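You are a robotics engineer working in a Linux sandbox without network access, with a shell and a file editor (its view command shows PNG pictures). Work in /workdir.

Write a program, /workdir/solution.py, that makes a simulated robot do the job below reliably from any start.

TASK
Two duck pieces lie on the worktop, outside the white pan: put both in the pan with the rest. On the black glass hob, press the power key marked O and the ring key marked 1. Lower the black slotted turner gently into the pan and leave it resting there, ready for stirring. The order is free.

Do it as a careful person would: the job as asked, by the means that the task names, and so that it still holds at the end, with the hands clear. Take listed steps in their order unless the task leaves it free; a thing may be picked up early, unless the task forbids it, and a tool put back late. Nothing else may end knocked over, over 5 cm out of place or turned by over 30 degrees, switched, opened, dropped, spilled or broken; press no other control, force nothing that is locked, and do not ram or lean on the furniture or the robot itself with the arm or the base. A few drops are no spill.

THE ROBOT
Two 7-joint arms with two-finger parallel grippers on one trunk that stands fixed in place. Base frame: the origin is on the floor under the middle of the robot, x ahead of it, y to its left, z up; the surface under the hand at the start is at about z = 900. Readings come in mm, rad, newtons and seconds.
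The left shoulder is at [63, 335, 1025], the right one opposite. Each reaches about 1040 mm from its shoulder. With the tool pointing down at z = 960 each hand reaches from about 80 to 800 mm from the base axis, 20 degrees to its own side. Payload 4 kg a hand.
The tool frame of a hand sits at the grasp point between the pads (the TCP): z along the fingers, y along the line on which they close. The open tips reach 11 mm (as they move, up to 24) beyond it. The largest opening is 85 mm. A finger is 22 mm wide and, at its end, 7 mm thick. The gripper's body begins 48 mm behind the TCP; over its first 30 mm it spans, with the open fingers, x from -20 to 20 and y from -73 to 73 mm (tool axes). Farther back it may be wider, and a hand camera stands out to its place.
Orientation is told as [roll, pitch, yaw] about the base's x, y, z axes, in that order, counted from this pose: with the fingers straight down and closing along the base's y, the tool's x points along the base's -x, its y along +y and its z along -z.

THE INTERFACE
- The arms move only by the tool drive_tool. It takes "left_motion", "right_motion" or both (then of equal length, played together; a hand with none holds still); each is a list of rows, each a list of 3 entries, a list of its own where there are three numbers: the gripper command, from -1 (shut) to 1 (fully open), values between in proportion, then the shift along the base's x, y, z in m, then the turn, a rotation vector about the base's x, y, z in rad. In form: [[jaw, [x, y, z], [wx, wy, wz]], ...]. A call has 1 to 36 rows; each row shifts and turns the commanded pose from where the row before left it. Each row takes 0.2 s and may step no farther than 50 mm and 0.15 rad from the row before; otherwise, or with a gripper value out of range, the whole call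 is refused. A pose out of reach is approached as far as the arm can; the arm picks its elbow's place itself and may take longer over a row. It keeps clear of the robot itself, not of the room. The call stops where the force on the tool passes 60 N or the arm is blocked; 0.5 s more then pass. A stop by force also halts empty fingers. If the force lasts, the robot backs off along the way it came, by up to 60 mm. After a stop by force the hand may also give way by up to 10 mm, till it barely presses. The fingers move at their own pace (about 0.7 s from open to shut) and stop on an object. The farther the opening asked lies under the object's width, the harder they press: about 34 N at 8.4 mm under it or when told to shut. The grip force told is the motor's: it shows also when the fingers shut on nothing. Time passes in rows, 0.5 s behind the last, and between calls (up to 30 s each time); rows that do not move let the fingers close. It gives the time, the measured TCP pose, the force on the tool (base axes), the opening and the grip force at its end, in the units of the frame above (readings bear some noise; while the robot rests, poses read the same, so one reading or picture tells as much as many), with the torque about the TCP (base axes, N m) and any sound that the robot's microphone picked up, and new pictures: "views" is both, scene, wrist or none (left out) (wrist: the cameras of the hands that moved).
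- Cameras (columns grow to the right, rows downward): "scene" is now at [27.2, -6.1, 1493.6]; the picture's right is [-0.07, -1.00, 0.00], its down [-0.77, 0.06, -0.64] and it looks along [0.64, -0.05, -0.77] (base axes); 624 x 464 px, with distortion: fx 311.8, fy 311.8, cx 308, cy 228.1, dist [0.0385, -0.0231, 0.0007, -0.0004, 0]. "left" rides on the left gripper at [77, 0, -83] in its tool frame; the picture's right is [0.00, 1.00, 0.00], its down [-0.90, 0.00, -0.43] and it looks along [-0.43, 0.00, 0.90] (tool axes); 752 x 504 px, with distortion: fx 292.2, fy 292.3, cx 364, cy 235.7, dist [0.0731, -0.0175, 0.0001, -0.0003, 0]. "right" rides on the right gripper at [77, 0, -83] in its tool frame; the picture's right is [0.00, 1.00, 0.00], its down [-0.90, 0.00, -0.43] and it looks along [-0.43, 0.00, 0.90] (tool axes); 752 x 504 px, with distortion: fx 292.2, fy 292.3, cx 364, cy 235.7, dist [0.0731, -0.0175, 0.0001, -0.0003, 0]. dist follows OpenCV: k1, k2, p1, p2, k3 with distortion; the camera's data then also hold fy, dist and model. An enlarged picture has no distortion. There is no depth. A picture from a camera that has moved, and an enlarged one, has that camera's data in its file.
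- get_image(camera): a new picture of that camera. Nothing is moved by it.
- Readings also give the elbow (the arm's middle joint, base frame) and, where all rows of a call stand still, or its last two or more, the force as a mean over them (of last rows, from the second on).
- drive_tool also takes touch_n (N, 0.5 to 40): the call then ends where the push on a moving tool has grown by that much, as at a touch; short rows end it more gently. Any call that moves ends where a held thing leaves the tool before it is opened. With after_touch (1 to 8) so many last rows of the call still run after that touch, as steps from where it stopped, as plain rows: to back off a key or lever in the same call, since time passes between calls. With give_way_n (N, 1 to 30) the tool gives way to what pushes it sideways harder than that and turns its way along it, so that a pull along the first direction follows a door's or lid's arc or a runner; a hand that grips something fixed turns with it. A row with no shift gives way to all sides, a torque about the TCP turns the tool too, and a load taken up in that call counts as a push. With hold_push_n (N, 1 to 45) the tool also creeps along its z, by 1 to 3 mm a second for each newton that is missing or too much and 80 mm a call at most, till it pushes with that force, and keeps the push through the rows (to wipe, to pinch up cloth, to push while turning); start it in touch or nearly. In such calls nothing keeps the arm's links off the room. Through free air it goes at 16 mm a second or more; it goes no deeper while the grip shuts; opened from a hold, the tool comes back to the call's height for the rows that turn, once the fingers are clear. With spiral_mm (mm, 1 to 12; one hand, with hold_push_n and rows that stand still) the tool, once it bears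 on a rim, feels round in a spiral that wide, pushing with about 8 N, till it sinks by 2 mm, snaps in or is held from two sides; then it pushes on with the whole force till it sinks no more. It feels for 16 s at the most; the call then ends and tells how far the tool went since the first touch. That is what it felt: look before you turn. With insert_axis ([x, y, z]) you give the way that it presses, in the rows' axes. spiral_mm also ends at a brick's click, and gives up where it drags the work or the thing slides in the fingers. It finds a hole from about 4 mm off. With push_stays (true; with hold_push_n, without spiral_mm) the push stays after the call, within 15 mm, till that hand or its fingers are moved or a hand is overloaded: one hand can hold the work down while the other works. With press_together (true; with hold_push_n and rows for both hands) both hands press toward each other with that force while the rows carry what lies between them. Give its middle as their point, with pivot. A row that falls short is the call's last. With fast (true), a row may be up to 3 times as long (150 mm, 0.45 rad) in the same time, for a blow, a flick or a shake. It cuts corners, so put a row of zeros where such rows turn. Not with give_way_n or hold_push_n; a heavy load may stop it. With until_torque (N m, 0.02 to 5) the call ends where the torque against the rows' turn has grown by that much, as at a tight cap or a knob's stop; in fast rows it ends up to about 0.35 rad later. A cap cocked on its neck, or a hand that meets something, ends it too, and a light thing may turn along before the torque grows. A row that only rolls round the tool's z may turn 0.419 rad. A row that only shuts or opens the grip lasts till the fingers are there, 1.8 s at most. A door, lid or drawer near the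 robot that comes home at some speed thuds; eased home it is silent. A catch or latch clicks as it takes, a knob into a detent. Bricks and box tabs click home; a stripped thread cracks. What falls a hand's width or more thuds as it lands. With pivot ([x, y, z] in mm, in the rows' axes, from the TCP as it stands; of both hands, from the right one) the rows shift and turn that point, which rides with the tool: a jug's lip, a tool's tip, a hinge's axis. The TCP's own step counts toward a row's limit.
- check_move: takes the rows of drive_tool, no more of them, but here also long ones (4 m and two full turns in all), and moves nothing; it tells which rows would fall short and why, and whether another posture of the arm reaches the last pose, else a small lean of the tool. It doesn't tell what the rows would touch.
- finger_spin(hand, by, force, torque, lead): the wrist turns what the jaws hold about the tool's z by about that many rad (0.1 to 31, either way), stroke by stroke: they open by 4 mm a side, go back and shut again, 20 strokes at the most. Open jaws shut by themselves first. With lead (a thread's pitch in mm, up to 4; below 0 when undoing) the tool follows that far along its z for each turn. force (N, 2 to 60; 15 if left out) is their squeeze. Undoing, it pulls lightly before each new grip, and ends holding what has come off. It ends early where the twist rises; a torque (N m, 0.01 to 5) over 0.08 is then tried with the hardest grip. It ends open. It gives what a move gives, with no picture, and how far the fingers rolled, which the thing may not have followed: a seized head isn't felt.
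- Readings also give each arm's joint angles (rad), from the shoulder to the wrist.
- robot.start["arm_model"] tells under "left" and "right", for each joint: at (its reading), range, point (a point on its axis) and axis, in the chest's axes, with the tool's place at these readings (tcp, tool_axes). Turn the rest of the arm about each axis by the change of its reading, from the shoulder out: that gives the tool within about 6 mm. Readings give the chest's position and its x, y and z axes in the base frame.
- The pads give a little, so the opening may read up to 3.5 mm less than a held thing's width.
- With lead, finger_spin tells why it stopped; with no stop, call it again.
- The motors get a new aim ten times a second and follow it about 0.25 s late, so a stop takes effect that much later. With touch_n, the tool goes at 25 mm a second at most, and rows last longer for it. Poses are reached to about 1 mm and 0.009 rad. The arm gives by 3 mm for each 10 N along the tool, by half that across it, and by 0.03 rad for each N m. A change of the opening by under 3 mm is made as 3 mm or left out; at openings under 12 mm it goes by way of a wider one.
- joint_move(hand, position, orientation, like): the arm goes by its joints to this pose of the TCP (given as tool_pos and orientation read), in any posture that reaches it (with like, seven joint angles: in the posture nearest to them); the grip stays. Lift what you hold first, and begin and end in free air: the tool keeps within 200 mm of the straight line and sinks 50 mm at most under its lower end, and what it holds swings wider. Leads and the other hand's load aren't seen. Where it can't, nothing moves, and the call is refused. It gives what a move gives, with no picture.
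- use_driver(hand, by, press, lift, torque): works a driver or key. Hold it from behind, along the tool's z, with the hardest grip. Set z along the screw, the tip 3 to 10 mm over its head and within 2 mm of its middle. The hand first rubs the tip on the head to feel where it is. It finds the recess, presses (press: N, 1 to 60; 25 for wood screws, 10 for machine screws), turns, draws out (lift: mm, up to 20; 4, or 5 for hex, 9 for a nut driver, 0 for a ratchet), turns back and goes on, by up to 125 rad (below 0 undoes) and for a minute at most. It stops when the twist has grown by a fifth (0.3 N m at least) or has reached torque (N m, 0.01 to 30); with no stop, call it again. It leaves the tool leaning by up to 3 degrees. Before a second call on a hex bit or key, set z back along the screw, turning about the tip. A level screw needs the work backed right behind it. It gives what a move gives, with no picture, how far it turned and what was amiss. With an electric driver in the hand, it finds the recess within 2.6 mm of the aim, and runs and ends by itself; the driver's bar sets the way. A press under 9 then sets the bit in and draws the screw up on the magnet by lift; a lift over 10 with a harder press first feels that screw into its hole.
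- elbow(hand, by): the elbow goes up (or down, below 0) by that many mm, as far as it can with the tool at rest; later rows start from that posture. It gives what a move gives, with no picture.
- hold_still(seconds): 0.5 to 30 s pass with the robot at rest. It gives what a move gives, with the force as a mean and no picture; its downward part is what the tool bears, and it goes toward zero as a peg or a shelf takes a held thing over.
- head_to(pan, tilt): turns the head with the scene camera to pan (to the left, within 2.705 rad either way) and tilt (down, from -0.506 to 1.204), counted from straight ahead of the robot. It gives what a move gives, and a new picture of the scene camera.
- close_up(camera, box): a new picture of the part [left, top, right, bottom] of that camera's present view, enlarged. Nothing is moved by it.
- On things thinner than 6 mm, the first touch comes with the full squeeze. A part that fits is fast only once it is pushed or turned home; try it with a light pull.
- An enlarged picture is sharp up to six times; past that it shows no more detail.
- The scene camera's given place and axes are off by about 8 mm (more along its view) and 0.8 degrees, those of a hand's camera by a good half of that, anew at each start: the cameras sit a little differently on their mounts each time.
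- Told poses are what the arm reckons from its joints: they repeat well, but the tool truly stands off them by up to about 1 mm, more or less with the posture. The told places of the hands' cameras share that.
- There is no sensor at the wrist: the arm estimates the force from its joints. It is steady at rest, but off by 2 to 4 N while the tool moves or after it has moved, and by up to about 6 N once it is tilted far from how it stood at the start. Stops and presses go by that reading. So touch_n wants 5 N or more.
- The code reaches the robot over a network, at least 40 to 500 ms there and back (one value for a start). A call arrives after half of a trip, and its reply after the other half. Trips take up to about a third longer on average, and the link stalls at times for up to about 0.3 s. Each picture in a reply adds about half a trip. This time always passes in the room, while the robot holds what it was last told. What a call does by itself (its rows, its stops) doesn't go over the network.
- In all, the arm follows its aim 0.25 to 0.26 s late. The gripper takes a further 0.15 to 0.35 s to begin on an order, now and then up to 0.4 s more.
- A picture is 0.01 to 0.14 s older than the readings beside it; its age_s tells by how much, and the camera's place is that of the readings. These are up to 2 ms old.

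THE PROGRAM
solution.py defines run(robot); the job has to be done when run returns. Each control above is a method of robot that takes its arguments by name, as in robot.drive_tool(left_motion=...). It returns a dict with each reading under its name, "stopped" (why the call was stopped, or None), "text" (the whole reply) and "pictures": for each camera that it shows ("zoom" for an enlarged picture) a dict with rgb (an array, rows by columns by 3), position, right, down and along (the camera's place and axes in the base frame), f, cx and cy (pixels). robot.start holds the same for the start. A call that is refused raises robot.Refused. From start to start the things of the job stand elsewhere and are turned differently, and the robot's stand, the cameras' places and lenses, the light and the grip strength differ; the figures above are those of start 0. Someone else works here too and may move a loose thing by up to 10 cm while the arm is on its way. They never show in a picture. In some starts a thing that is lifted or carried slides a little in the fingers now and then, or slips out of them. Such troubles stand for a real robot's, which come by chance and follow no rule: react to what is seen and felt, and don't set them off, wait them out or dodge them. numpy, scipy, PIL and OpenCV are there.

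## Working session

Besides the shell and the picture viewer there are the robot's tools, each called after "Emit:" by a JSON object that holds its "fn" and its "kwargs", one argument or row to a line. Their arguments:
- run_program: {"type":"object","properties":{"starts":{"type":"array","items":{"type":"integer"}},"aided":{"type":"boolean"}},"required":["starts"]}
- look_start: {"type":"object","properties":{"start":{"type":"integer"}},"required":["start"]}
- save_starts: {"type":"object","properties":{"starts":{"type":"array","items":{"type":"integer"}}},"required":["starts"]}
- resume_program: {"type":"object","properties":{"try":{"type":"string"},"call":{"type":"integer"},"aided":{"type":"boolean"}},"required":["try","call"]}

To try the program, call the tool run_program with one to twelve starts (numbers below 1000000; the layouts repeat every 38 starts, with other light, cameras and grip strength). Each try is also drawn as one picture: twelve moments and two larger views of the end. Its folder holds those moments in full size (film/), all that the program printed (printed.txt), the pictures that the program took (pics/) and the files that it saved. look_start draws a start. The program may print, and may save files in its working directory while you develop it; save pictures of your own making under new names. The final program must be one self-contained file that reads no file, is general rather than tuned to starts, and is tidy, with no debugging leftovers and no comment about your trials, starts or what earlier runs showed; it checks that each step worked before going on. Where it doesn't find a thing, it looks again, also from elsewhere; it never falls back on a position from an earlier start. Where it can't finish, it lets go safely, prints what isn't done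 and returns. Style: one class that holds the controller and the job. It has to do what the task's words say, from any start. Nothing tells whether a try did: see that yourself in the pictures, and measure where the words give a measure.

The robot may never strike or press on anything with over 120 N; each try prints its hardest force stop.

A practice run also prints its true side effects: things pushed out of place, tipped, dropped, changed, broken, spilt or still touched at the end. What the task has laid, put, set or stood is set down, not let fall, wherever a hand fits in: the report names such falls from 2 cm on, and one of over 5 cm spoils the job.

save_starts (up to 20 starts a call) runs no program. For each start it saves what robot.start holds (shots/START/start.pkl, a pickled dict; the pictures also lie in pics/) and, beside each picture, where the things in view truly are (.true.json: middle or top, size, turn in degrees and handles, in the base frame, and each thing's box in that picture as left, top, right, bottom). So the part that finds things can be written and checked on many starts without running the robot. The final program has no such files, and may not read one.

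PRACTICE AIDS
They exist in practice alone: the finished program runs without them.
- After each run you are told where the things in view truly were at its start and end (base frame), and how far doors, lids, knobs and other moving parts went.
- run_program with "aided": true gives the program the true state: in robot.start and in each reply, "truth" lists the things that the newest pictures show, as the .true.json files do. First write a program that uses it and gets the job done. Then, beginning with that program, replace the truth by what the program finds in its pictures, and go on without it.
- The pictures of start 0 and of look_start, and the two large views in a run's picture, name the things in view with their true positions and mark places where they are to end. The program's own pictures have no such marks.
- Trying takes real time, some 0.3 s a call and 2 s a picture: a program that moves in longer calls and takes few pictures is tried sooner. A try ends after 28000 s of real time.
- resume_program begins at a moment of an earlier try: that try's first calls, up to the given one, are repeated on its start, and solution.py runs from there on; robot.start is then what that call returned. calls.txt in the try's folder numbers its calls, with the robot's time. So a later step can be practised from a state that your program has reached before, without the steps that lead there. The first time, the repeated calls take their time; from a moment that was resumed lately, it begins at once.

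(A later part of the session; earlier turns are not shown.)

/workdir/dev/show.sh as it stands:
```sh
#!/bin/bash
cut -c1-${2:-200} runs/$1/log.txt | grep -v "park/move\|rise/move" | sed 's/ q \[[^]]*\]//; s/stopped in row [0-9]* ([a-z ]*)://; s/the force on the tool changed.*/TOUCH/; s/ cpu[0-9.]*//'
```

Emit:
{"fn": "run_program", "kwargs": {
  "starts": [30,3,7,29,34,10],
  "aided": true
}}

```text
start 30: the program ran to its end; ended at 271 s after 132 calls; force stops 0; side effects: none; picture: runs/012_start30/film.png
truly, at the start (base frame, mm): duck piece middle [367.0, -180.0, 914.0], turned 124.0 degrees; shallow casserole pan middle [835.0, -158.0, 934.0], turned -90.0 degrees; duck piece middle [362.0, -274.0, 912.0], turned -40.0 degrees; hob power key middle [574.0, -40.0, 905.0], slid to -0.0 (shut 0.0, open 2.0); left zone key middle [574.0, -190.0, 905.0], slid to -0.0 (shut 0.0, open 2.0); slotted turner middle [627.0, 189.0, 916.0], turned -177.0 degrees; right zone key middle [574.0, -300.0, 905.0], slid to -0.0 (shut 0.0, open 2.0); middle zone key middle [574.0, -245.0, 905.0], slid to -0.0 (shut 0.0, open 2.0); minus key middle [574.0, -85.0, 905.0], slid to -0.0 (shut 0.0, open 2.0); plus key middle [574.0, -125.0, 905.0], slid to -0.0 (shut 0.0, open 2.0); duck piece middle [734.0, -94.0, 924.0], turned -90.0 degrees; duck piece middle [764.0, -55.0, 924.0], turned -90.0 degrees; duck piece middle [756.0, -91.0, 920.0], turned -90.0 degrees; spoon rest middle [693.0, -375.0, 915.0], turned -89.0 degrees; steel mixing bowl middle [665.0, 350.0, 950.0], turned -90.0 degrees; duck piece middle [771.0, -82.0, 920.0], turned -90.0 degrees
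truly, at the end (base frame, mm): shallow casserole pan middle [835.0, -158.0, 934.0], turned -90.0 degrees; duck piece middle [888.0, -183.0, 925.0], turned -92.0 degrees; left zone key middle [574.0, -190.0, 905.0], slid to -0.0 (shut 0.0, open 2.0); slotted turner middle [786.0, -167.0, 955.0], turned 12.0 degrees; measuring jug middle [650.0, 665.0, 972.0], turned -102.0 degrees; steel mixing bowl middle [665.0, 350.0, 950.0], turned -90.0 degrees; wire skimmer middle [726.0, -612.0, 916.0], turned -114.0 degrees; whisk middle [700.0, 520.0, 927.0], turned 178.0 degrees; right zone key middle [574.0, -300.0, 905.0], slid to -0.0 (shut 0.0, open 2.0); spoon rest middle [693.0, -375.0, 915.0], turned -89.0 degrees; kettle switch middle [789.0, 680.0, 938.0], turned to 0.0 degrees (shut 0.0, open 14.0); middle zone key middle [574.0, -245.0, 905.0], slid to -0.0 (shut 0.0, open 2.0); top pan drawer unit pan drawer middle [589.0, -400.0, 776.0], slid to 0.0 (shut 0.0, open 635.0)
truly, parts that move: hob power key slides from 0 (shut) to 2 (open) mm: -0 at the start, -0 to 1.4 on the way, -0 at the end; left zone key slides from 0 (shut) to 2 (open) mm: -0 at the start, -0 to 1.3 on the way, -0 at the end; right zone key slides from 0 (shut) to 2 (open) mm: -0 at the start, -0 to -0 on the way, -0 at the end; middle zone key slides from 0 (shut) to 2 (open) mm: -0 at the start, -0 to -0 on the way, -0 at the end; minus key slides from 0 (shut) to 2 (open) mm: -0 at the start, -0 to -0 on the way, -0 at the end; plus key slides from 0 (shut) to 2 (open) mm: -0 at the start, -0 to -0 on the way, -0 at the end; kettle switch turns from 0 (shut) to 14 (open) degrees: 0 at the start, 0 to 0 on the way, 0 at the end; top pan drawer unit pan drawer slides from 0 (shut) to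 635 (open) mm: 0 at the start, 0 to 0 on the way, 0 at the end
All done.

start 3: the program ran to its end; ended at 330 s after 152 calls; force stops 0; side effects: turner was dropped, not set down; slotted turner was let fall 6 cm into its place; picture: runs/012_start3/film.png
truly, at the start (base frame, mm): duck piece middle [326.0, -200.0, 914.0], turned -34.0 degrees; shallow casserole pan middle [785.0, -158.0, 934.0], turned -90.0 degrees; duck piece middle [250.0, -244.0, 912.0], turned -105.0 degrees; hob power key middle [524.0, -40.0, 905.0], slid to -0.0 (shut 0.0, open 2.0); left zone key middle [524.0, -190.0, 905.0], slid to -0.0 (shut 0.0, open 2.0); slotted turner middle [658.0, 167.0, 916.0], turned -2.0 degrees; middle zone key middle [524.0, -245.0, 905.0], slid to -0.0 (shut 0.0, open 2.0); right zone key middle [524.0, -300.0, 905.0], slid to -0.0 (shut 0.0, open 2.0); plus key middle [524.0, -125.0, 905.0], slid to -0.0 (shut 0.0, open 2.0); minus key middle [524.0, -85.0, 905.0], slid to -0.0 (shut 0.0, open 2.0); spoon rest middle [643.0, -375.0, 915.0], turned -89.0 degrees; duck piece middle [680.0, -184.0, 921.0], turned -90.0 degrees; duck piece middle [695.0, -238.0, 921.0], turned -90.0 degrees; duck piece middle [705.0, -201.0, 923.0], turned -90.0 degrees; duck piece middle [719.0, -255.0, 924.0], turned -90.0 degrees; duck piece middle [701.0, -155.0, 919.0], turned -90.0 degrees
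truly, at the end (base frame, mm): duck piece middle [807.0, -219.0, 925.0], turned -105.0 degrees; shallow casserole pan middle [800.0, -184.0, 934.0], turned -96.0 degrees; duck piece middle [771.0, -216.0, 922.0], turned -114.0 degrees; hob power key middle [524.0, -40.0, 905.0], slid to -0.0 (shut 0.0, open 2.0); left zone key middle [524.0, -190.0, 905.0], slid to -0.0 (shut 0.0, open 2.0); slotted turner middle [655.0, -55.0, 920.0], turned 85.0 degrees; measuring jug middle [600.0, 665.0, 972.0], turned -102.0 degrees; wire skimmer middle [676.0, -612.0, 916.0], turned -114.0 degrees; whisk middle [650.0, 520.0, 927.0], turned 178.0 degrees; steel mixing bowl middle [615.0, 350.0, 950.0], turned -90.0 degrees; spoon rest middle [643.0, -375.0, 915.0], turned -89.0 degrees; right zone key middle [524.0, -300.0, 905.0], slid to -0.0 (shut 0.0, open 2.0); kettle switch middle [739.0, 680.0, 938.0], turned to 0.0 degrees (shut 0.0, open 14.0); kettle lid middle [842.0, 639.0, 1115.0], turned to -0.0 degrees (shut 0.0, open 82.0); middle zone key middle [524.0, -245.0, 905.0], slid to -0.0 (shut 0.0, open 2.0); kettle middle [820.0, 621.0, 1014.0], turned -140.0 degrees
truly, parts that move: hob power key slides from 0 (shut) to 2 (open) mm: -0 at the start, -0 to 1.5 on the way, -0 at the end; left zone key slides from 0 (shut) to 2 (open) mm: -0 at the start, -0 to 1.4 on the way, -0 at the end; middle zone key slides from 0 (shut) to 2 (open) mm: -0 at the start, -0 to -0 on the way, -0 at the end; right zone key slides from 0 (shut) to 2 (open) mm: -0 at the start, -0 to -0 on the way, -0 at the end; plus key slides from 0 (shut) to 2 (open) mm: -0 at the start, -0 to -0 on the way, -0 at the end; minus key slides from 0 (shut) to 2 (open) mm: -0 at the start, -0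 to -0 on the way, -0 at the end; kettle switch turns from 0 (shut) to 14 (open) degrees: 0 at the start, 0 to 0 on the way, 0 at the end; top pan drawer unit pan drawer slides from 0 (shut) to 635 (open) mm: 0 at the start, 0 to 0 on the way, 0 at the end
Turner: the fingers shut at 0 mm
Turner: it slipped out of the fingers
Turner: the turner isn't where it was seen
Turner: the turner isn't where it was seen
Turner: the turner isn't where it was seen
Turner: the turner isn't where it was seen
Turner: the turner isn't where it was seen
Turner: the turner isn't where it was seen
Turner: the turner isn't where it was seen
Not done: the turner laid in the pan

start 7: the program ran to its end; ended at 313 s after 131 calls; force stops 0; side effects: none; picture: runs/012_start7/film.png
truly, at the start (base frame, mm): duck piece middle [251.0, -73.0, 914.0], turned -82.0 degrees; shallow casserole pan middle [785.0, -208.0, 934.0], turned -90.0 degrees; duck piece middle [339.0, -312.0, 912.0], turned -140.0 degrees; hob power key middle [524.0, -90.0, 905.0], slid to -0.0 (shut 0.0, open 2.0); left zone key middle [524.0, -240.0, 905.0], slid to -0.0 (shut 0.0, open 2.0); slotted turner middle [592.0, 131.0, 916.0], turned -173.0 degrees; middle zone key middle [524.0, -295.0, 905.0], slid to -0.0 (shut 0.0, open 2.0); right zone key middle [524.0, -350.0, 905.0], slid to -0.0 (shut 0.0, open 2.0); plus key middle [524.0, -175.0, 905.0], slid to -0.0 (shut 0.0, open 2.0); minus key middle [524.0, -135.0, 905.0], slid to -0.0 (shut 0.0, open 2.0); steel mixing bowl middle [615.0, 300.0, 950.0], turned -90.0 degrees; duck piece middle [680.0, -234.0, 921.0], turned -90.0 degrees; duck piece middle [695.0, -288.0, 921.0], turned -90.0 degrees; spoon rest middle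 [643.0, -425.0, 915.0], turned -89.0 degrees; duck piece middle [701.0, -205.0, 919.0], turned -90.0 degrees; duck piece middle [684.0, -144.0, 924.0], turned -90.0 degrees
truly, at the end (base frame, mm): duck piece middle [756.0, -236.0, 924.0], turned -96.0 degrees; shallow casserole pan middle [785.0, -208.0, 934.0], turned -90.0 degrees; duck piece middle [804.0, -238.0, 927.0], turned -116.0 degrees; hob power key middle [524.0, -90.0, 905.0], slid to -0.0 (shut 0.0, open 2.0); left zone key middle [524.0, -240.0, 905.0], slid to -0.0 (shut 0.0, open 2.0); slotted turner middle [738.0, -219.0, 955.0], turned 9.0 degrees; measuring jug middle [600.0, 615.0, 972.0], turned -102.0 degrees; right zone key middle [524.0, -350.0, 905.0], slid to -0.0 (shut 0.0, open 2.0); wire skimmer middle [676.0, -662.0, 916.0], turned -114.0 degrees; whisk middle [650.0, 470.0, 927.0], turned 178.0 degrees; spoon rest middle [643.0, -425.0, 915.0], turned -89.0 degrees; kettle switch middle [739.0, 630.0, 938.0], turned to 0.0 degrees (shut 0.0, open 14.0); steel mixing bowl middle [615.0, 300.0, 950.0], turned -90.0 degrees; middle zone key middle [524.0, -295.0, 905.0], slid to -0.0 (shut 0.0, open 2.0); kettle lid middle [842.0, 589.0, 1115.0], turned to -0.0 degrees (shut 0.0, open 82.0); top pan drawer unit pan drawer middle [539.0, -450.0, 776.0], slid to 0.0 (shut 0.0, open 635.0)
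truly, parts that move: hob power key slides from 0 (shut) to 2 (open) mm: -0 at the start, -0 to 1.4 on the way, -0 at the end; left zone key slides from 0 (shut) to 2 (open) mm: -0 at the start, -0 to 1.4 on the way, -0 at the end; middle zone key slides from 0 (shut) to 2 (open) mm: -0 at the start, -0 to -0 on the way, -0 at the end; right zone key slides from 0 (shut) to 2 (open) mm: -0 at the start, -0 to -0 on the way, -0 at the end; plus key slides from 0 (shut) to 2 (open) mm: -0 at the start, -0 to -0 on the way, -0 at the end; minus key slides from 0 (shut) to 2 (open) mm: -0 at the start, -0 to -0 on the way, -0 at the end; kettle switch turns from 0 (shut) to 14 (open) degrees: 0 at the start, 0 to 0 on the way, 0 at the end; kettle lid turns from 0 (shut) to 82 (open) degrees: -0 at the start, -0 to -0 on the way, -0 at the end
All done.

start 29: the program ran to its end; ended at 296 s after 157 calls; force stops 0; side effects: none; picture: runs/012_start29/film.png
truly, at the start (base frame, mm): duck piece middle [283.0, 111.0, 914.0], turned 101.0 degrees; shallow casserole pan middle [785.0, -158.0, 934.0], turned -90.0 degrees; duck piece middle [286.0, -57.0, 912.0], turned -156.0 degrees; hob power key middle [524.0, -40.0, 905.0], slid to -0.0 (shut 0.0, open 2.0); left zone key middle [524.0, -190.0, 905.0], slid to -0.0 (shut 0.0, open 2.0); slotted turner middle [687.0, 186.0, 916.0], turned 5.0 degrees; middle zone key middle [524.0, -245.0, 905.0], slid to -0.0 (shut 0.0, open 2.0); right zone key middle [524.0, -300.0, 905.0], slid to -0.0 (shut 0.0, open 2.0); plus key middle [524.0, -125.0, 905.0], slid to -0.0 (shut 0.0, open 2.0); minus key middle [524.0, -85.0, 905.0], slid to -0.0 (shut 0.0, open 2.0); duck piece middle [680.0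, -184.0, 921.0], turned -90.0 degrees; spoon rest middle [643.0, -375.0, 915.0], turned -89.0 degrees; duck piece middle [695.0, -238.0, 921.0], turned -90.0 degrees; duck piece middle [705.0, -201.0, 923.0], turned -90.0 degrees; duck piece middle [701.0, -155.0, 919.0], turned -90.0 degrees; duck piece middle [684.0, -94.0, 924.0], turned -90.0 degrees
truly, at the end (base frame, mm): duck piece middle [794.0, -200.0, 926.0], turned 40.0 degrees; shallow casserole pan middle [785.0, -158.0, 934.0], turned -90.0 degrees; hob power key middle [524.0, -40.0, 905.0], slid to -0.0 (shut 0.0, open 2.0); left zone key middle [524.0, -190.0, 905.0], slid to -0.0 (shut 0.0, open 2.0); slotted turner middle [739.0, -168.0, 955.0], turned 13.0 degrees; measuring jug middle [600.0, 665.0, 972.0], turned -102.0 degrees; wire skimmer middle [676.0, -612.0, 916.0], turned -114.0 degrees; whisk middle [650.0, 520.0, 927.0], turned 178.0 degrees; steel mixing bowl middle [615.0, 350.0, 950.0], turned -90.0 degrees; spoon rest middle [643.0, -375.0, 915.0], turned -89.0 degrees; right zone key middle [524.0, -300.0, 905.0], slid to -0.0 (shut 0.0, open 2.0); kettle switch middle [739.0, 680.0, 938.0], turned to 0.0 degrees (shut 0.0, open 14.0); kettle lid middle [842.0, 639.0, 1115.0], turned to -0.0 degrees (shut 0.0, open 82.0); middle zone key middle [524.0, -245.0, 905.0], slid to -0.0 (shut 0.0, open 2.0); kettle middle [820.0, 621.0, 1014.0], turned -140.0 degrees; top pan drawer unit pan drawer middle [539.0, -400.0, 776.0], slid to 0.0 (shut 0.0, open 635.0)
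truly, parts that move: hob power key slides from 0 (shut) to 2 (open) mm: -0 at the start, -0 to 1.4 on the way, -0 at the end; left zone key slides from 0 (shut) to 2 (open) mm: -0 at the start, -0 to 1.5 on the way, -0 at the end; middle zone key slides from 0 (shut) to 2 (open) mm: -0 at the start, -0 to -0 on the way, -0 at the end; right zone key slides from 0 (shut) to 2 (open) mm: -0 at the start, -0 to -0 on the way, -0 at the end; plus key slides from 0 (shut) to 2 (open) mm: -0 at the start, -0 to -0 on the way, -0 at the end; minus key slides from 0 (shut) to 2 (open) mm: -0 at the start, -0 to -0 on the way, -0 at the end; kettle switch turns from 0 (shut) to 14 (open) degrees: 0 at the start, 0 to 0 on the way, 0 at the end; kettle lid turns from 0 (shut) to 82 (open) degrees: -0 at the start, -0 to -0 on the way, -0 at the end
Duck piece: it slipped out of the fingers
Duck piece: it slipped out of the fingers
All done.

start 34: the program ran to its end; ended at 257 s after 129 calls; force stops 0; side effects: none; picture: runs/012_start34/film.png
truly, at the start (base frame, mm): duck piece middle [358.0, 161.0, 914.0], turned -138.0 degrees; shallow casserole pan middle [785.0, -158.0, 934.0], turned -90.0 degrees; duck piece middle [453.0, -109.0, 912.0], turned 115.0 degrees; hob power key middle [524.0, -40.0, 905.0], slid to -0.0 (shut 0.0, open 2.0); left zone key middle [524.0, -190.0, 905.0], slid to -0.0 (shut 0.0, open 2.0); slotted turner middle [706.0, 175.0, 916.0], turned -3.0 degrees; middle zone key middle [524.0, -245.0, 905.0], slid to -0.0 (shut 0.0, open 2.0); plus key middle [524.0, -125.0, 905.0], slid to -0.0 (shut 0.0, open 2.0); right zone key middle [524.0, -300.0, 905.0], slid to -0.0 (shut 0.0, open 2.0); minus key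 middle [524.0, -85.0, 905.0], slid to -0.0 (shut 0.0, open 2.0); duck piece middle [680.0, -184.0, 921.0], turned -90.0 degrees; duck piece middle [695.0, -238.0, 921.0], turned -90.0 degrees; duck piece middle [701.0, -155.0, 919.0], turned -90.0 degrees; duck piece middle [684.0, -94.0, 924.0], turned -90.0 degrees; duck piece middle [705.0, -201.0, 923.0], turned -90.0 degrees; spoon rest middle [643.0, -375.0, 915.0], turned -89.0 degrees
truly, at the end (base frame, mm): duck piece middle [835.0, -193.0, 927.0], turned -147.0 degrees; shallow casserole pan middle [785.0, -158.0, 934.0], turned -90.0 degrees; duck piece middle [762.0, -189.0, 922.0], turned 118.0 degrees; hob power key middle [524.0, -40.0, 905.0], slid to -0.0 (shut 0.0, open 2.0); left zone key middle [524.0, -190.0, 905.0], slid to -0.0 (shut 0.0, open 2.0); slotted turner middle [740.0, -170.0, 955.0], turned 14.0 degrees; measuring jug middle [600.0, 665.0, 972.0], turned -102.0 degrees; wire skimmer middle [676.0, -612.0, 916.0], turned -114.0 degrees; whisk middle [650.0, 520.0, 927.0], turned 178.0 degrees; steel mixing bowl middle [615.0, 350.0, 950.0], turned -90.0 degrees; spoon rest middle [643.0, -375.0, 915.0], turned -89.0 degrees; right zone key middle [524.0, -300.0, 905.0], slid to -0.0 (shut 0.0, open 2.0); kettle switch middle [739.0, 680.0, 938.0], turned to 0.0 degrees (shut 0.0, open 14.0); kettle lid middle [842.0, 639.0, 1115.0], turned to -0.0 degrees (shut 0.0, open 82.0); middle zone key middle [524.0, -245.0, 905.0], slid to -0.0 (shut 0.0, open 2.0); kettle middle [820.0, 621.0, 1014.0], turned -140.0 degrees
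truly, parts that move: hob power key slides from 0 (shut) to 2 (open) mm: -0 at the start, -0 to 1.5 on the way, -0 at the end; left zone key slides from 0 (shut) to 2 (open) mm: -0 at the start, -0 to 1.5 on the way, -0 at the end; middle zone key slides from 0 (shut) to 2 (open) mm: -0 at the start, -0 to -0 on the way, -0 at the end; plus key slides from 0 (shut) to 2 (open) mm: -0 at the start, -0 to -0 on the way, -0 at the end; right zone key slides from 0 (shut) to 2 (open) mm: -0 at the start, -0 to -0 on the way, -0 at the end; minus key slides from 0 (shut) to 2 (open) mm: -0 at the start, -0 to -0 on the way, -0 at the end; kettle switch turns from 0 (shut) to 14 (open) degrees: 0 at the start, 0 to 0 on the way, 0 at the end; kettle lid turns from 0 (shut) to 82 (open) degrees: -0 at the start, -0 to -0 on the way, -0 at the end
Turner: it slipped out of the fingers
All done.

start 10: the program ran to its end; ended at 256 s after 133 calls; force stops 0; side effects: none; picture: runs/012_start10/film.png
truly, at the start (base frame, mm): duck piece middle [472.0, 304.0, 914.0], turned -122.0 degrees; shallow casserole pan middle [835.0, -108.0, 934.0], turned -90.0 degrees; duck piece middle [391.0, -273.0, 912.0], turned 118.0 degrees; hob power key middle [574.0, 10.0, 905.0], slid to -0.0 (shut 0.0, open 2.0); left zone key middle [574.0, -140.0, 905.0], slid to -0.0 (shut 0.0, open 2.0); slotted turner middle [804.0, 157.0, 916.0], turned -175.0 degrees; minus key middle [574.0, -35.0, 905.0], slid to -0.0 (shut 0.0, open 2.0); middle zone key middle [574.0, -195.0, 905.0], slid to -0.0 (shut 0.0, open 2.0); right zone key middle [574.0, -250.0, 905.0], slid to -0.0 (shut 0.0, open 2.0); plus key middle [574.0, -75.0, 905.0], slid to -0.0 (shut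 0.0, open 2.0)
truly, at the end (base frame, mm): duck piece middle [803.0, -126.0, 924.0], turned -129.0 degrees; shallow casserole pan middle [835.0, -108.0, 934.0], turned -90.0 degrees; duck piece middle [858.0, -133.0, 924.0], turned 159.0 degrees; left zone key middle [574.0, -140.0, 905.0], slid to -0.0 (shut 0.0, open 2.0); slotted turner middle [790.0, -118.0, 954.0], turned 16.0 degrees; measuring jug middle [650.0, 715.0, 972.0], turned -102.0 degrees; steel mixing bowl middle [665.0, 400.0, 950.0], turned -90.0 degrees; whisk middle [700.0, 570.0, 927.0], turned 178.0 degrees; wire skimmer middle [726.0, -562.0, 916.0], turned -114.0 degrees; right zone key middle [574.0, -250.0, 905.0], slid to -0.0 (shut 0.0, open 2.0); spoon rest middle [693.0, -325.0, 915.0], turned -89.0 degrees; trivet middle [650.0, -850.0, 909.0], turned -90.0 degrees; kettle switch middle [789.0, 730.0, 938.0], turned to 0.0 degrees (shut 0.0, open 14.0)
truly, parts that move: hob power key slides from 0 (shut) to 2 (open) mm: -0 at the start, -0 to 1.5 on the way, -0 at the end; left zone key slides from 0 (shut) to 2 (open) mm: -0 at the start, -0 to 1.5 on the way, -0 at the end; minus key slides from 0 (shut) to 2 (open) mm: -0 at the start, -0 to -0 on the way, -0 at the end; middle zone key slides from 0 (shut) to 2 (open) mm: -0 at the start, -0 to -0 on the way, -0 at the end; right zone key slides from 0 (shut) to 2 (open) mm: -0 at the start, -0 to -0 on the way, -0 at the end; plus key slides from 0 (shut) to 2 (open) mm: -0 at the start, -0 to -0 on the way, -0 at the end; kettle switch turns from 0 (shut) to 14 (open) degrees: 0 at the start, 0 to 0 on the way, 0 at the end; top drawer unit drawer slides from 0 (shut) to 635 (open) mm: 0 at the start, 0 to 0 on the way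, 0 at the end
All done.
```

```bash
cd /workdir; dev/show.sh 012_start3 185 | grep -v "TRUE duck" | awk '/find_turner/{f=1} f' | head -90
```

```text
   find_turner (shot14) -> (0.74 [680,159,913] 0.00)
   plan_turner_grip () -> (right [611,159,929] R(-0,35,0) True)
74 153s rt402 r look_down/move 21 [679.7, 159.7, 1125.4] F [0.4, -2.9, 0.0] w 85.1 g 0.0  
   find_turner (shot15) -> (0.70 [665,165,913] 6.21)
   find_turner (shot15) -> (0.72 [659,165,915] 6.25)
   find_turner (shot15) -> (0.69 [660,165,914] 6.23)
   plan_turner_grip () -> (right [591,169,929] R(-3,35,0) True)
76 156s rt409 r pick_turner/move 8 [591.2, 168.9, 1041.5] F [-0.7, -0.8, -1.1] w 85.1 g 0.1  
   find_turner (shot16) -> (0.65 [675,165,913] 6.21)
   find_turner (shot16) -> (0.69 [661,167,916] 6.23)
   find_turner (shot16) -> (0.68 [660,166,915] 6.23)
78 159s rt414 r pick_turner/move 3 [591.0, 169.4, 1024.6] F [-1.7, -0.4, -0.3] w 48.3 g 0.1  
79 161s rt418 r pick_turner/move 7 [591.1, 169.5, 952.5] F [-1.2, -1.7, -1.9] w 48.3 g 0.1  
      TRUE slotted 336.0 [633.0, 69.0, 916.0] -5.0 0 [900.0, 932.0]
80 165s rt423 r pick_turner/lower 15 [591.8, 169.2, 929.0] F [-0.5, -2.0, -0.9] w 48.3 g 0.1  
81 167s rt426 r grasp/set_opening 1 [591.7, 168.9, 929.7] F [-0.5, -2.0, -0.9] w 0.0 g 34.2  
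PRINT Turner: the fingers shut at 0 mm
82 168s rt428 r release/set_opening 1 [591.7, 168.9, 929.6] F [-0.5, -2.0, -0.9] w 17.9 g 0.0  
85 176s rt440 r joint_move [449.4, -560.3, 1160.7] 
   find_turner (shot17) -> (0.79 [635,60,913] 6.21)
   plan_turner_grip () -> (right [566,65,929] R(-4,35,0) True)
87 182s rt450 r look_down/move 19 [635.8, 61.6, 1123.9] F [-1.3, -1.5, -1.2] w 85.1 g 0.1  
   find_turner (shot18) -> (0.67 [641,69,913] 6.21)
   find_turner (shot18) -> (0.70 [635,67,915] 6.20)
   find_turner (shot18) -> (0.67 [634,67,915] 6.20)
   plan_turner_grip () -> (right [565,73,929] R(-5,35,0) True)
89 186s rt457 r pick_turner/move 8 [565.0, 71.1, 1040.4] F [-0.8, -0.7, 0.9] w 85.1 g 0.0  
   find_turner (shot19) -> (0.63 [652,70,913] 6.21)
   find_turner (shot19) -> (0.67 [638,68,916] 6.18)
   find_turner (shot19) -> (0.65 [635,68,915] 6.17)
91 189s rt463 r pick_turner/move 3 [566.1, 76.9, 1024.5] F [-0.6, -0.1, -0.8] w 48.3 g 0.0  
92 191s rt466 r pick_turner/move 7 [566.6, 75.2, 953.6] F [-1.2, -1.2, -0.3] w 48.3 g 0.0  
93 195s rt471 r pick_turner/lower 16 [567.0, 75.9, 927.5] F [-0.5, 0.0, 0.5] w 48.3 g 0.1  
94 196s rt473 r grasp/set_opening 1 [566.9, 76.0, 927.9] F [-0.7, -0.2, 0.6] w 21.1 g 41.9  
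      TRUE slotted 336.0 [633.0, 70.0, 916.0] -6.0 0 [900.0, 932.0]
95 199s rt482 r pick_turner/move 10 [566.5, 76.2, 1041.0] F [-0.4, -0.2, -2.0] w 21.1 g 42.3  
      TRUE slotted 336.0 [629.0, 71.0, 1003.0] -5.0 22 [923.0, 1082.0]
96 201s rt532 r look_down/move 10 [687.4, -133.8, 1080.3] F [-1.0, 0.6, -0.1] w 0.0 g 30.7  the held thing left the
      TRUE slotted 336.0 [657.0, -58.0, 923.0] 84.0 10 [902.0, 944.0]
PRINT Turner: it slipped out of the fingers
97 203s rt578 r release/set_opening 1 [687.7, -133.7, 1080.4] F [-1.5, -1.4, -0.1] w 17.9 g 0.0  
      TRUE slotted 336.0 [655.0, -55.0, 920.0] 85.0 2 [903.0, 938.0]
99 208s rt644 r joint_move [449.9, -560.4, 1159.8] 
   find_turner (shot20) -> (0.47 [677,-57,913] 1.47)
   plan_turner_grip () -> (right [667,-126,931] R(84,35,-12) True)
101 214s rt656 r look_down/move 16 [676.0, -57.3, 1127.0] F [-0.7, -2.4, -1.4] w 85.1 g 0.1  
   find_turner (shot21) -> (0.43 [977,-126,913] 2.02)
   find_turner (shot21) -> (0.44 [987,-142,915] 2.02)
   find_turner (shot21) -> (0.41 [988,-147,915] 2.04)
PRINT Turner: the turner isn't where it was seen
103 219s rt664 r joint_move [450.4, -559.6, 1159.9] 
   find_turner (shot22) -> (0.46 [677,-57,913] 1.47)
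   plan_turner_grip () -> (right [667,-126,931] R(84,35,-12) True)
105 225s rt674 r look_down/move 16 [676.3, -58.1, 1126.5] F [-0.6, -1.3, -0.1] w 85.1 g 0.1  
   find_turner (shot23) -> (0.43 [977,-123,913] 2.02)
   find_turner (shot23) -> (0.41 [985,-141,915] 2.02)
   find_turner (shot23) -> (0.37 [986,-146,915] 2.02)
PRINT Turner: the turner isn't where it was seen
107 230s rt683 r joint_move [449.7, -560.5, 1160.5] 
   find_turner (shot24) -> (0.47 [677,-57,913] 1.47)
   plan_turner_grip () -> (right [667,-126,931] R(84,35,-12) True)
109 235s rt692 r look_down/move 16 [678.2, -56.0, 1123.5] F [-0.9, -2.2, -1.1] w 85.1 g 0.0  
   find_turner (shot25) -> (0.42 [659,-42,913] 1.54)
   find_turner (shot25) -> (0.43 [659,-50,916] 1.52)
   find_turner (shot25) -> (0.42 [659,-50,915] 1.53)
PRINT Turner: the turner isn't where it was seen
112 242s rt703 r joint_move [449.7, -560.4, 1160.1] 
   find_turner (shot26) -> (0.47 [677,-57,913] 1.47)
   plan_turner_grip () -> (right [667,-126,931] R(84,35,-12) True)
114 248s rt713 r look_down/move 16 [678.0, -56.7, 1126.6] F [-1.8, -1.4, -0.3] w 85.1 g 0.0  
   find_turner (shot27) -> (0.42 [659,-42,913] 1.54)
   find_turner (shot27) -> (0.43 [659,-50,916] 1.52)
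   find_turner (shot27) -> (0.42 [659,-50,915] 1.53)
PRINT Turner: the turner isn't where it was seen
116 252s rt722 r joint_move [449.8, -559.6, 1160.2] 
   find_turner (shot28) -> (0.46 [677,-57,913] 1.47)
   plan_turner_grip () -> (right [667,-126,931] R(84,35,-12) True)
118 258s rt732 r look_down/move 16 [677.4, -57.7, 1125.1] F [-1.8, -2.1, -1.3] w 85.1 g 0.0  
   find_turner (shot29) -> (0.42 [977,-123,913] 2.02)
   find_turner (shot29) -> (0.44 [989,-143,915] 2.02)
   find_turner (shot29) -> (0.40 [989,-147,915] 2.04)
PRINT Turner: the turner isn't where it was seen
120 263s rt741 r joint_move [450.1, -559.4, 1159.9] 
   find_turner (shot30) -> (0.47 [677,-57,913] 1.47)
   plan_turner_grip () -> (right [667,-126,931] R(84,35,-12) True)
122 268s rt753 r look_down/move 16 [676.8, -57.4, 1124.8] F [-1.2, -3.1, -0.6] w 85.1 g 0.1  
   find_turner (shot31) -> (0.42 [977,-123,913] 2.02)
   find_turner (shot31) -> (0.35 [985,-139,915] 2.02)
   find_turner (shot31) -> (0.34 [988,-146,916] 2.02)
PRINT Turner: the turner isn't where it was seen
```

View /workdir/runs/012_start3/film.png

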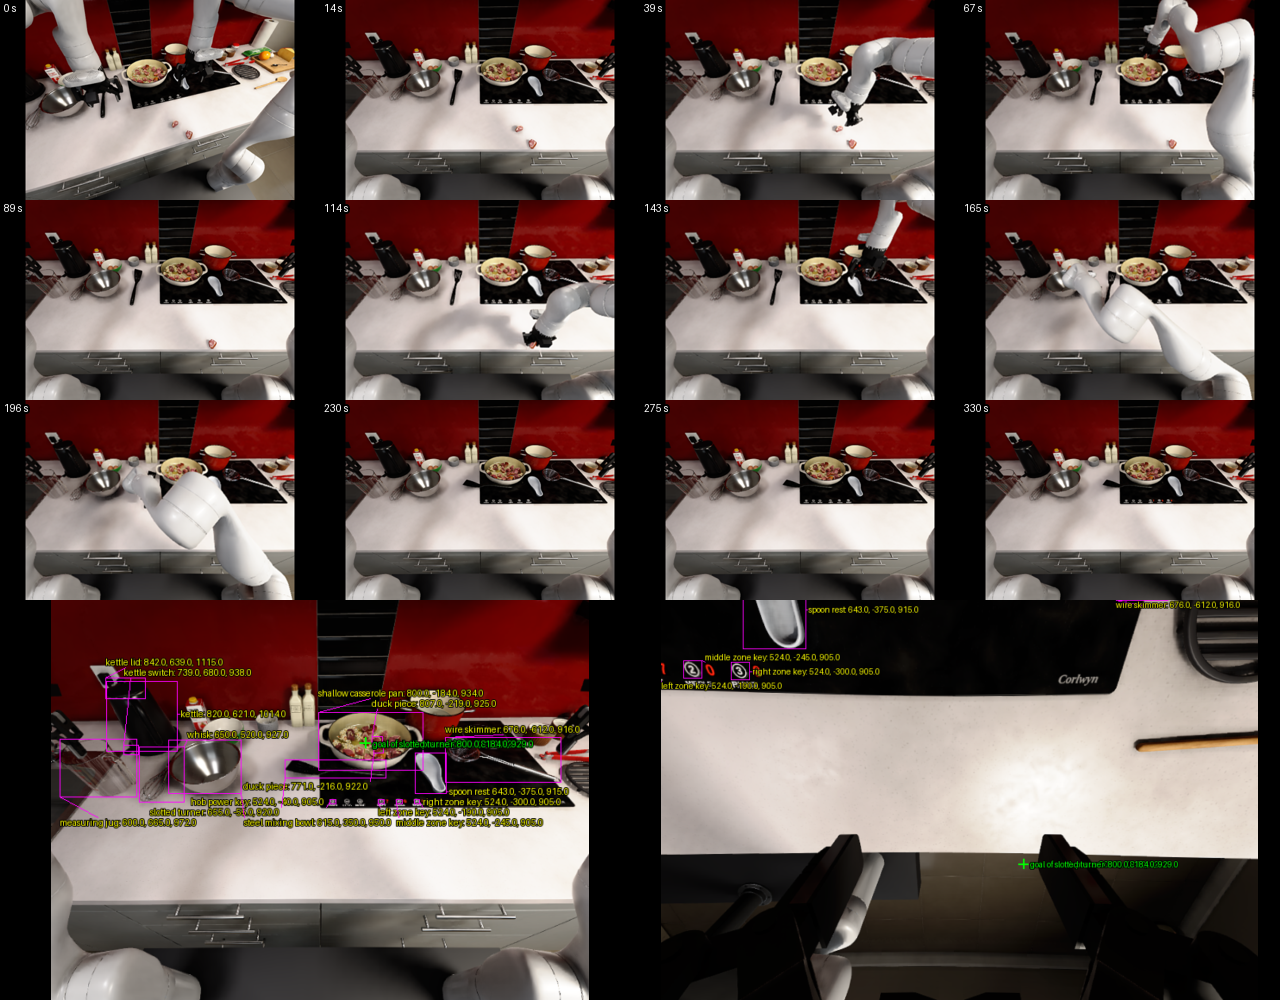

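```bash
cd /workdir; dev/show.sh 012_start34 175 | grep -v "TRUE duck" | awk '/find_turner/{f=1} f' | grep -v "find_turner\|read_hob\|press\|hob\|find_panel" | head -60; echo; dev/show.sh 012_start29 165 | awk '/find_turner/{exit} 1' | grep -v "joint_move\|set_opening" | head -130
```

```text
   plan_turner_grip () -> (right [619,185,931] R(-4,40,12) True)
74 149s rt374 r look_down/move 22 [688.7, 184.0, 1124.4] F [1.0, -0.8, 0.4] w 85.2 g 0.2  
   plan_turner_grip () -> (right [642,182,931] R(-3,35,12) True)
76 152s rt381 r pick_turner/move 9 [642.5, 181.0, 1039.7] F [0.8, -0.3, 0.0] w 85.2 g 0.0  
78 155s rt386 r pick_turner/move 3 [640.6, 176.0, 1024.9] F [-0.6, -0.2, 0.7] w 48.4 g 0.0  
79 157s rt389 r pick_turner/move 7 [642.1, 175.9, 956.2] F [0.2, 0.4, 1.2] w 48.4 g 0.0  
80 161s rt392 r pick_turner/lower 16 [642.9, 175.8, 930.8] F [0.8, -0.7, 1.2] w 48.4 g 0.1  
81 163s rt395 r grasp/set_opening 1 [642.9, 175.7, 930.9] F [0.9, -0.6, 1.4] w 20.0 g 28.4  
      TRUE slotted 336.0 [706.0, 176.0, 916.0] -3.0 1 [899.0, 933.0]
82 165s rt399 r pick_turner/move 10 [641.6, 175.5, 1020.2] F [0.5, -0.5, -0.1] w 0.0 g 21.9  the held thi
      TRUE slotted 336.0 [696.0, 181.0, 916.0] 26.0 0 [900.0, 932.0]
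PRINT Turner: it slipped out of the fingers
83 166s rt402 r release/set_opening 1 [641.6, 175.5, 1020.0] F [2.3, 0.7, -0.9] w 18.0 g 0.2  
86 173s rt412 r joint_move [449.7, -559.9, 1159.7] 
   plan_turner_grip () -> (right [619,154,929] R(28,35,0) True)
88 180s rt422 r look_down/move 22 [680.4, 186.0, 1124.7] F [-0.3, -0.1, 1.0] w 84.8 g 0.1  
   plan_turner_grip () -> (right [638,154,929] R(25,35,0) True)
90 182s rt428 r pick_turner/move 5 [638.4, 153.3, 1040.6] F [0.8, -0.9, 1.4] w 84.8 g 0.0  
92 185s rt434 r pick_turner/move 3 [637.7, 151.9, 1024.1] F [0.0, -0.5, 2.7] w 48.0 g 0.1  
93 187s rt437 r pick_turner/move 7 [637.7, 152.1, 953.0] F [-0.2, -1.8, 0.7] w 48.0 g 0.0  
94 191s rt442 r pick_turner/lower 16 [637.8, 151.8, 928.5] F [0.3, -0.7, 0.8] w 48.0 g 0.1  
95 193s rt445 r grasp/set_opening 1 [637.4, 152.2, 929.4] F [1.1, -0.9, 1.4] w 20.8 g 28.6  
      TRUE slotted 336.0 [697.0, 181.0, 916.0] 26.0 0 [900.0, 932.0]
96 196s rt450 r pick_turner/move 10 [637.9, 150.6, 1039.9] F [0.9, -1.7, -0.7] w 20.8 g 28.6  
      TRUE slotted 336.0 [697.0, 179.0, 1026.0] 26.0 0 [1010.0, 1043.0]
97 199s rt456 r look_down/move 11 [717.6, -175.4, 1088.2] F [1.1, -0.6, -0.7] w 20.8 g 28.7  
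      TRUE slotted 336.0 [781.0, -160.0, 1071.0] 14.0 5 [1045.0, 1098.0]
      TRUE slotted 336.0 [781.0, -161.0, 1072.0] 14.0 5 [1046.0, 1098.0]
   find_pan (shot20) -> (0.44 [794,-158,963] 0.00)
   plan_turner_rest (right) -> ([-147,-35,0] 0.24 0.16)
99 201s rt465 r lay_turner_in_pan/move 5 [680.4, -185.5, 1051.5] F [1.2, -1.8, -0.3] w 20.4 g 28.8  
      TRUE slotted 336.0 [739.0, -171.0, 1021.0] 13.0 16 [957.0, 1084.0]
100 203s rt472 r lay_turner_in_pan/move 5 [680.2, -184.5, 1022.9] F [0.4, -1.0, -0.9] w 20.8 g 28.5  
      TRUE slotted 336.0 [738.0, -171.0, 992.0] 13.0 16 [929.0, 1055.0]
101 210s rt570 r lay_turner_in_pan/lower 36 [680.5, -184.2, 980.6] F [-0.4, -2.0, 0.6] w 20.8 g 28.8  the
      TRUE slotted 336.0 [740.0, -170.0, 954.0] 14.0 13 [902.0, 1006.0]
102 211s rt577 r lay_turner_in_pan/lower 11 [680.7, -184.4, 980.6] F [-0.1, -2.0, 0.1] w 20.8 g 29.1  the 
103 212s rt601 r release/set_opening 1 [680.7, -184.3, 980.6] F [0.0, -2.1, -0.3] w 39.2 g 0.0  
      TRUE slotted 336.0 [740.0, -170.0, 955.0] 14.0 12 [905.0, 1004.0]
104 214s rt635 r lay_turner_in_pan/move 7 [666.0, -188.5, 1040.7] F [-0.4, -0.4, -0.9] w 39.2 g 0.0  
105 216s rt641 r look_down/move 5 [736.0, -171.8, 1097.8] F [-0.9, -0.7, 0.2] w 85.2 g 0.1  
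   turner_rests_in_pan () -> True
129 257s rt771 r joint_move [449.3, -560.2, 1159.7] 
PRINT All done.

      TRUE duck pi 36.0 [283.0, 111.0, 914.0] 101.0 0 [900.0, 929.0]
      TRUE duck pi 31.0 [286.0, -57.0, 912.0] -156.0 0 [900.0, 925.0]
      TRUE slotted 336.0 [687.0, 186.0, 916.0] 5.0 0 [900.0, 932.0]
   find_pan (shot0) -> (0.39 [779,-153,963] 0.00)
   find_panel (shot0) -> (0.70 [522,-168,906] 0.00)
   find_bowl (shot0) -> (0.51 [611,345,1000] 0.00)
5 17s rt18 l look_down/move 9 [566.1, 343.6, 1129.9] F [-0.7, 1.9, -0.5] w 85.3 g 0.1  
   find_bowl (shot1) -> (0.48 [616,346,1000] 0.00)
8 24s rt26 r look_down/move 15 [745.3, -161.8, 1088.5] F [-2.4, -0.2, 1.8] w 85.3 g 0.1  
   find_pan (shot2) -> (0.54 [785,-156,963] 0.00)
   map_pan () -> 0
   find_ducks (shot3) -> (([286,-57,914] ~) ([281,109,914] ~))
13 34s rt39 r look_down/move 16 [269.2, -75.4, 1059.6] F [-1.0, -0.4, 1.1] w 85.3 g 0.1  
   find_ducks (shot4) -> (([286,-59,914] ~))
   plan_duck_grip (right shot4) -> ([286,-59,926] R(90,-0,0) 60.68)
15 37s rt42 r pick_duck/move 8 [286.5, -59.1, 1009.2] F [-0.7, 0.0, 2.6] w 61.2 g 0.2  
   find_ducks (shot5) -> (([287,-61,914] ~))
17 39s rt45 r pick_duck/move 5 [287.6, -60.0, 965.8] F [-1.3, -0.7, 1.4] w 61.2 g 0.1  
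18 44s rt50 r pick_duck/lower 26 [288.2, -60.1, 927.4] F [-1.2, 0.1, 3.6] w 61.2 g 0.0  
      TRUE duck pi 31.0 [300.0, -58.0, 912.0] -156.0 0 [900.0, 925.0]
PRINT Duck piece: it slipped out of the fingers
   find_ducks (shot6) -> (([300,-58,914] ~) ([281,109,914] ~))
34 71s rt78 r look_down/move 16 [283.8, -76.5, 1060.3] F [-0.5, -1.3, 2.3] w 85.3 g 0.1  
   find_ducks (shot7) -> (([300,-60,914] ~))
   plan_duck_grip (right shot7) -> ([300,-60,926] R(88,-0,0) 60.71)
36 74s rt81 r pick_duck/move 8 [299.5, -60.5, 1010.2] F [-1.9, 0.0, 1.2] w 61.2 g 0.1  
   find_ducks (shot8) -> (([302,-62,914] ~))
38 76s rt84 r pick_duck/move 5 [301.5, -61.5, 965.5] F [-1.7, -1.2, 1.3] w 61.2 g 0.1  
39 81s rt88 r pick_duck/lower 25 [301.7, -61.7, 926.1] F [-0.5, -0.9, 1.9] w 61.2 g 0.1  
      TRUE duck pi 31.0 [313.0, -58.0, 912.0] -145.0 0 [900.0, 925.0]
PRINT Duck piece: it slipped out of the fingers
   find_ducks (shot9) -> (([313,-59,914] ~) ([281,109,914] ~))
55 108s rt115 r look_down/move 15 [296.4, -77.0, 1061.1] F [-0.2, 1.4, 2.2] w 84.7 g 0.0  
   find_ducks (shot10) -> (([313,-60,914] ~))
   plan_duck_grip (right shot10) -> ([313,-60,926] R(92,-0,0) 60.72)
57 111s rt118 r pick_duck/move 9 [313.1, -59.3, 1009.4] F [-1.9, 0.8, 2.5] w 60.9 g 0.1  
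   find_ducks (shot11) -> (([315,-62,914] ~))
59 113s rt121 r pick_duck/move 5 [314.2, -63.1, 965.0] F [-1.3, 0.7, 2.6] w 60.9 g 0.1  
60 119s rt126 r pick_duck/lower 25 [314.3, -62.4, 925.3] F [-0.7, -0.8, 3.1] w 60.9 g 0.0  
      TRUE duck pi 31.0 [312.0, -58.0, 912.0] -145.0 0 [900.0, 925.0]
      TRUE duck pi 31.0 [312.0, -58.0, 998.0] -145.0 0 [985.0, 1010.0]
72 138s rt147 r look_down/move 14 [751.1, -163.9, 1088.2] F [-0.9, 1.2, 2.6] w 31.6 g 5.0  
      TRUE duck pi 31.0 [760.0, -160.0, 1079.0] 133.0 30 [1056.0, 1102.0]
      TRUE duck pi 31.0 [760.0, -159.0, 1079.0] 133.0 30 [1056.0, 1102.0]
   find_pan (shot12) -> (0.53 [785,-156,963] 0.00)
   plan_duck_spot (right) -> ([748,-192,939] R(-1,15,0))
74 140s rt152 r place_duck/move 6 [748.3, -191.9, 1009.5] F [-0.4, -0.3, 2.0] w 31.6 g 5.6  
      TRUE duck pi 31.0 [756.0, -190.0, 998.0] 121.0 15 [980.0, 1017.0]
75 142s rt155 r place_duck/move 5 [747.4, -191.7, 973.2] F [0.0, 0.0, 1.3] w 31.6 g 5.0  
      TRUE duck pi 31.0 [755.0, -190.0, 962.0] 121.0 15 [943.0, 980.0]
76 146s rt203 r place_duck/lower 22 [748.6, -192.0, 945.5] F [-0.9, -0.9, 2.8] w 31.6 g 4.8  t
      TRUE duck pi 31.0 [756.0, -190.0, 934.0] 121.0 15 [916.0, 953.0]
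77 148s rt232 r place_duck/lower 5 [748.7, -192.0, 945.5] F [-0.9, -0.7, 4.0] w 31.6 g 5.9  the
      TRUE duck pi 31.0 [762.0, -188.0, 922.0] 120.0 0 [910.0, 935.0]
80 152s rt277 r look_down/move 5 [750.8, -164.0, 1088.0] F [-1.6, -0.5, 3.3] w 85.3 g 0.0  
   find_pan (shot13) -> (0.55 [785,-156,963] 0.00)
   map_pan () -> 1264
   find_ducks (shot14) -> (([281,109,914] ~))
85 163s rt293 r look_down/move 19 [269.6, 86.9, 1060.2] F [-1.2, 0.6, 2.7] w 85.3 g 0.1  
   find_ducks (shot15) -> (([279,110,914] ~))
   plan_duck_grip (right shot15) -> ([279,110,926] R(63,-0,0) 51.26)
87 165s rt296 r pick_duck/move 4 [279.4, 109.4, 1011.0] F [-1.5, -0.7, 2.1] w 51.3 g 0.0  
   find_ducks (shot16) -> (([279,109,914] ~))
89 167s rt300 r pick_duck/move 5 [279.3, 109.0, 964.9] F [-1.2, -1.1, 2.8] w 51.3 g 0.1  
90 172s rt307 r pick_duck/lower 25 [279.0, 109.3, 925.3] F [-1.6, -0.2, 2.3] w 51.3 g 0.2  
      TRUE duck pi 36.0 [284.0, 110.0, 914.0] 98.0 0 [900.0, 929.0]
      TRUE duck pi 36.0 [284.0, 110.0, 999.0] 98.0 0 [984.0, 1013.0]
103 193s rt337 r look_down/move 16 [751.9, -163.5, 1088.1] F [-1.5, 1.2, 3.9] w 20.0 g 8.8  
      TRUE duck pi 36.0 [761.0, -166.0, 1080.0] 52.0 30 [1056.0, 1104.0]
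   find_pan (shot17) -> (0.54 [785,-156,963] 0.00)
   plan_duck_spot (right) -> ([794,-195,938] R(-1,20,0))
105 196s rt341 r place_duck/move 6 [794.0, -195.4, 1009.7] F [-1.2, -0.2, 3.7] w 20.0 g 8.7  
      TRUE duck pi 36.0 [801.0, -200.0, 1001.0] 35.0 20 [979.0, 1022.0]
106 197s rt344 r place_duck/move 5 [794.2, -194.6, 972.6] F [-0.3, -0.6, 3.1] w 20.0 g 8.5  
      TRUE duck pi 36.0 [801.0, -199.0, 963.0] 35.0 20 [942.0, 985.0]
107 202s rt375 r place_duck/lower 22 [794.4, -194.9, 939.7] F [1.6, -1.1, 6.8] w 20.0 g 8.9  
      TRUE duck pi 36.0 [801.0, -199.0, 931.0] 35.0 20 [909.0, 952.0]
      TRUE duck pi 36.0 [800.0, -200.0, 926.0] 42.0 7 [909.0, 943.0]
      TRUE duck pi 36.0 [798.0, -201.0, 926.0] 41.0 4 [910.0, 942.0]
110 207s rt445 r look_down/move 5 [750.8, -163.6, 1088.5] F [-0.5, -1.4, 4.3] w 85.3 g 0.0  
   find_pan (shot18) -> (0.54 [785,-156,963] 0.00)
   map_pan () -> 701
      TRUE duck pi 36.0 [798.0, -201.0, 926.0] 41.0 5 [910.0, 942.0]
   find_ducks (shot19) -> ()
```

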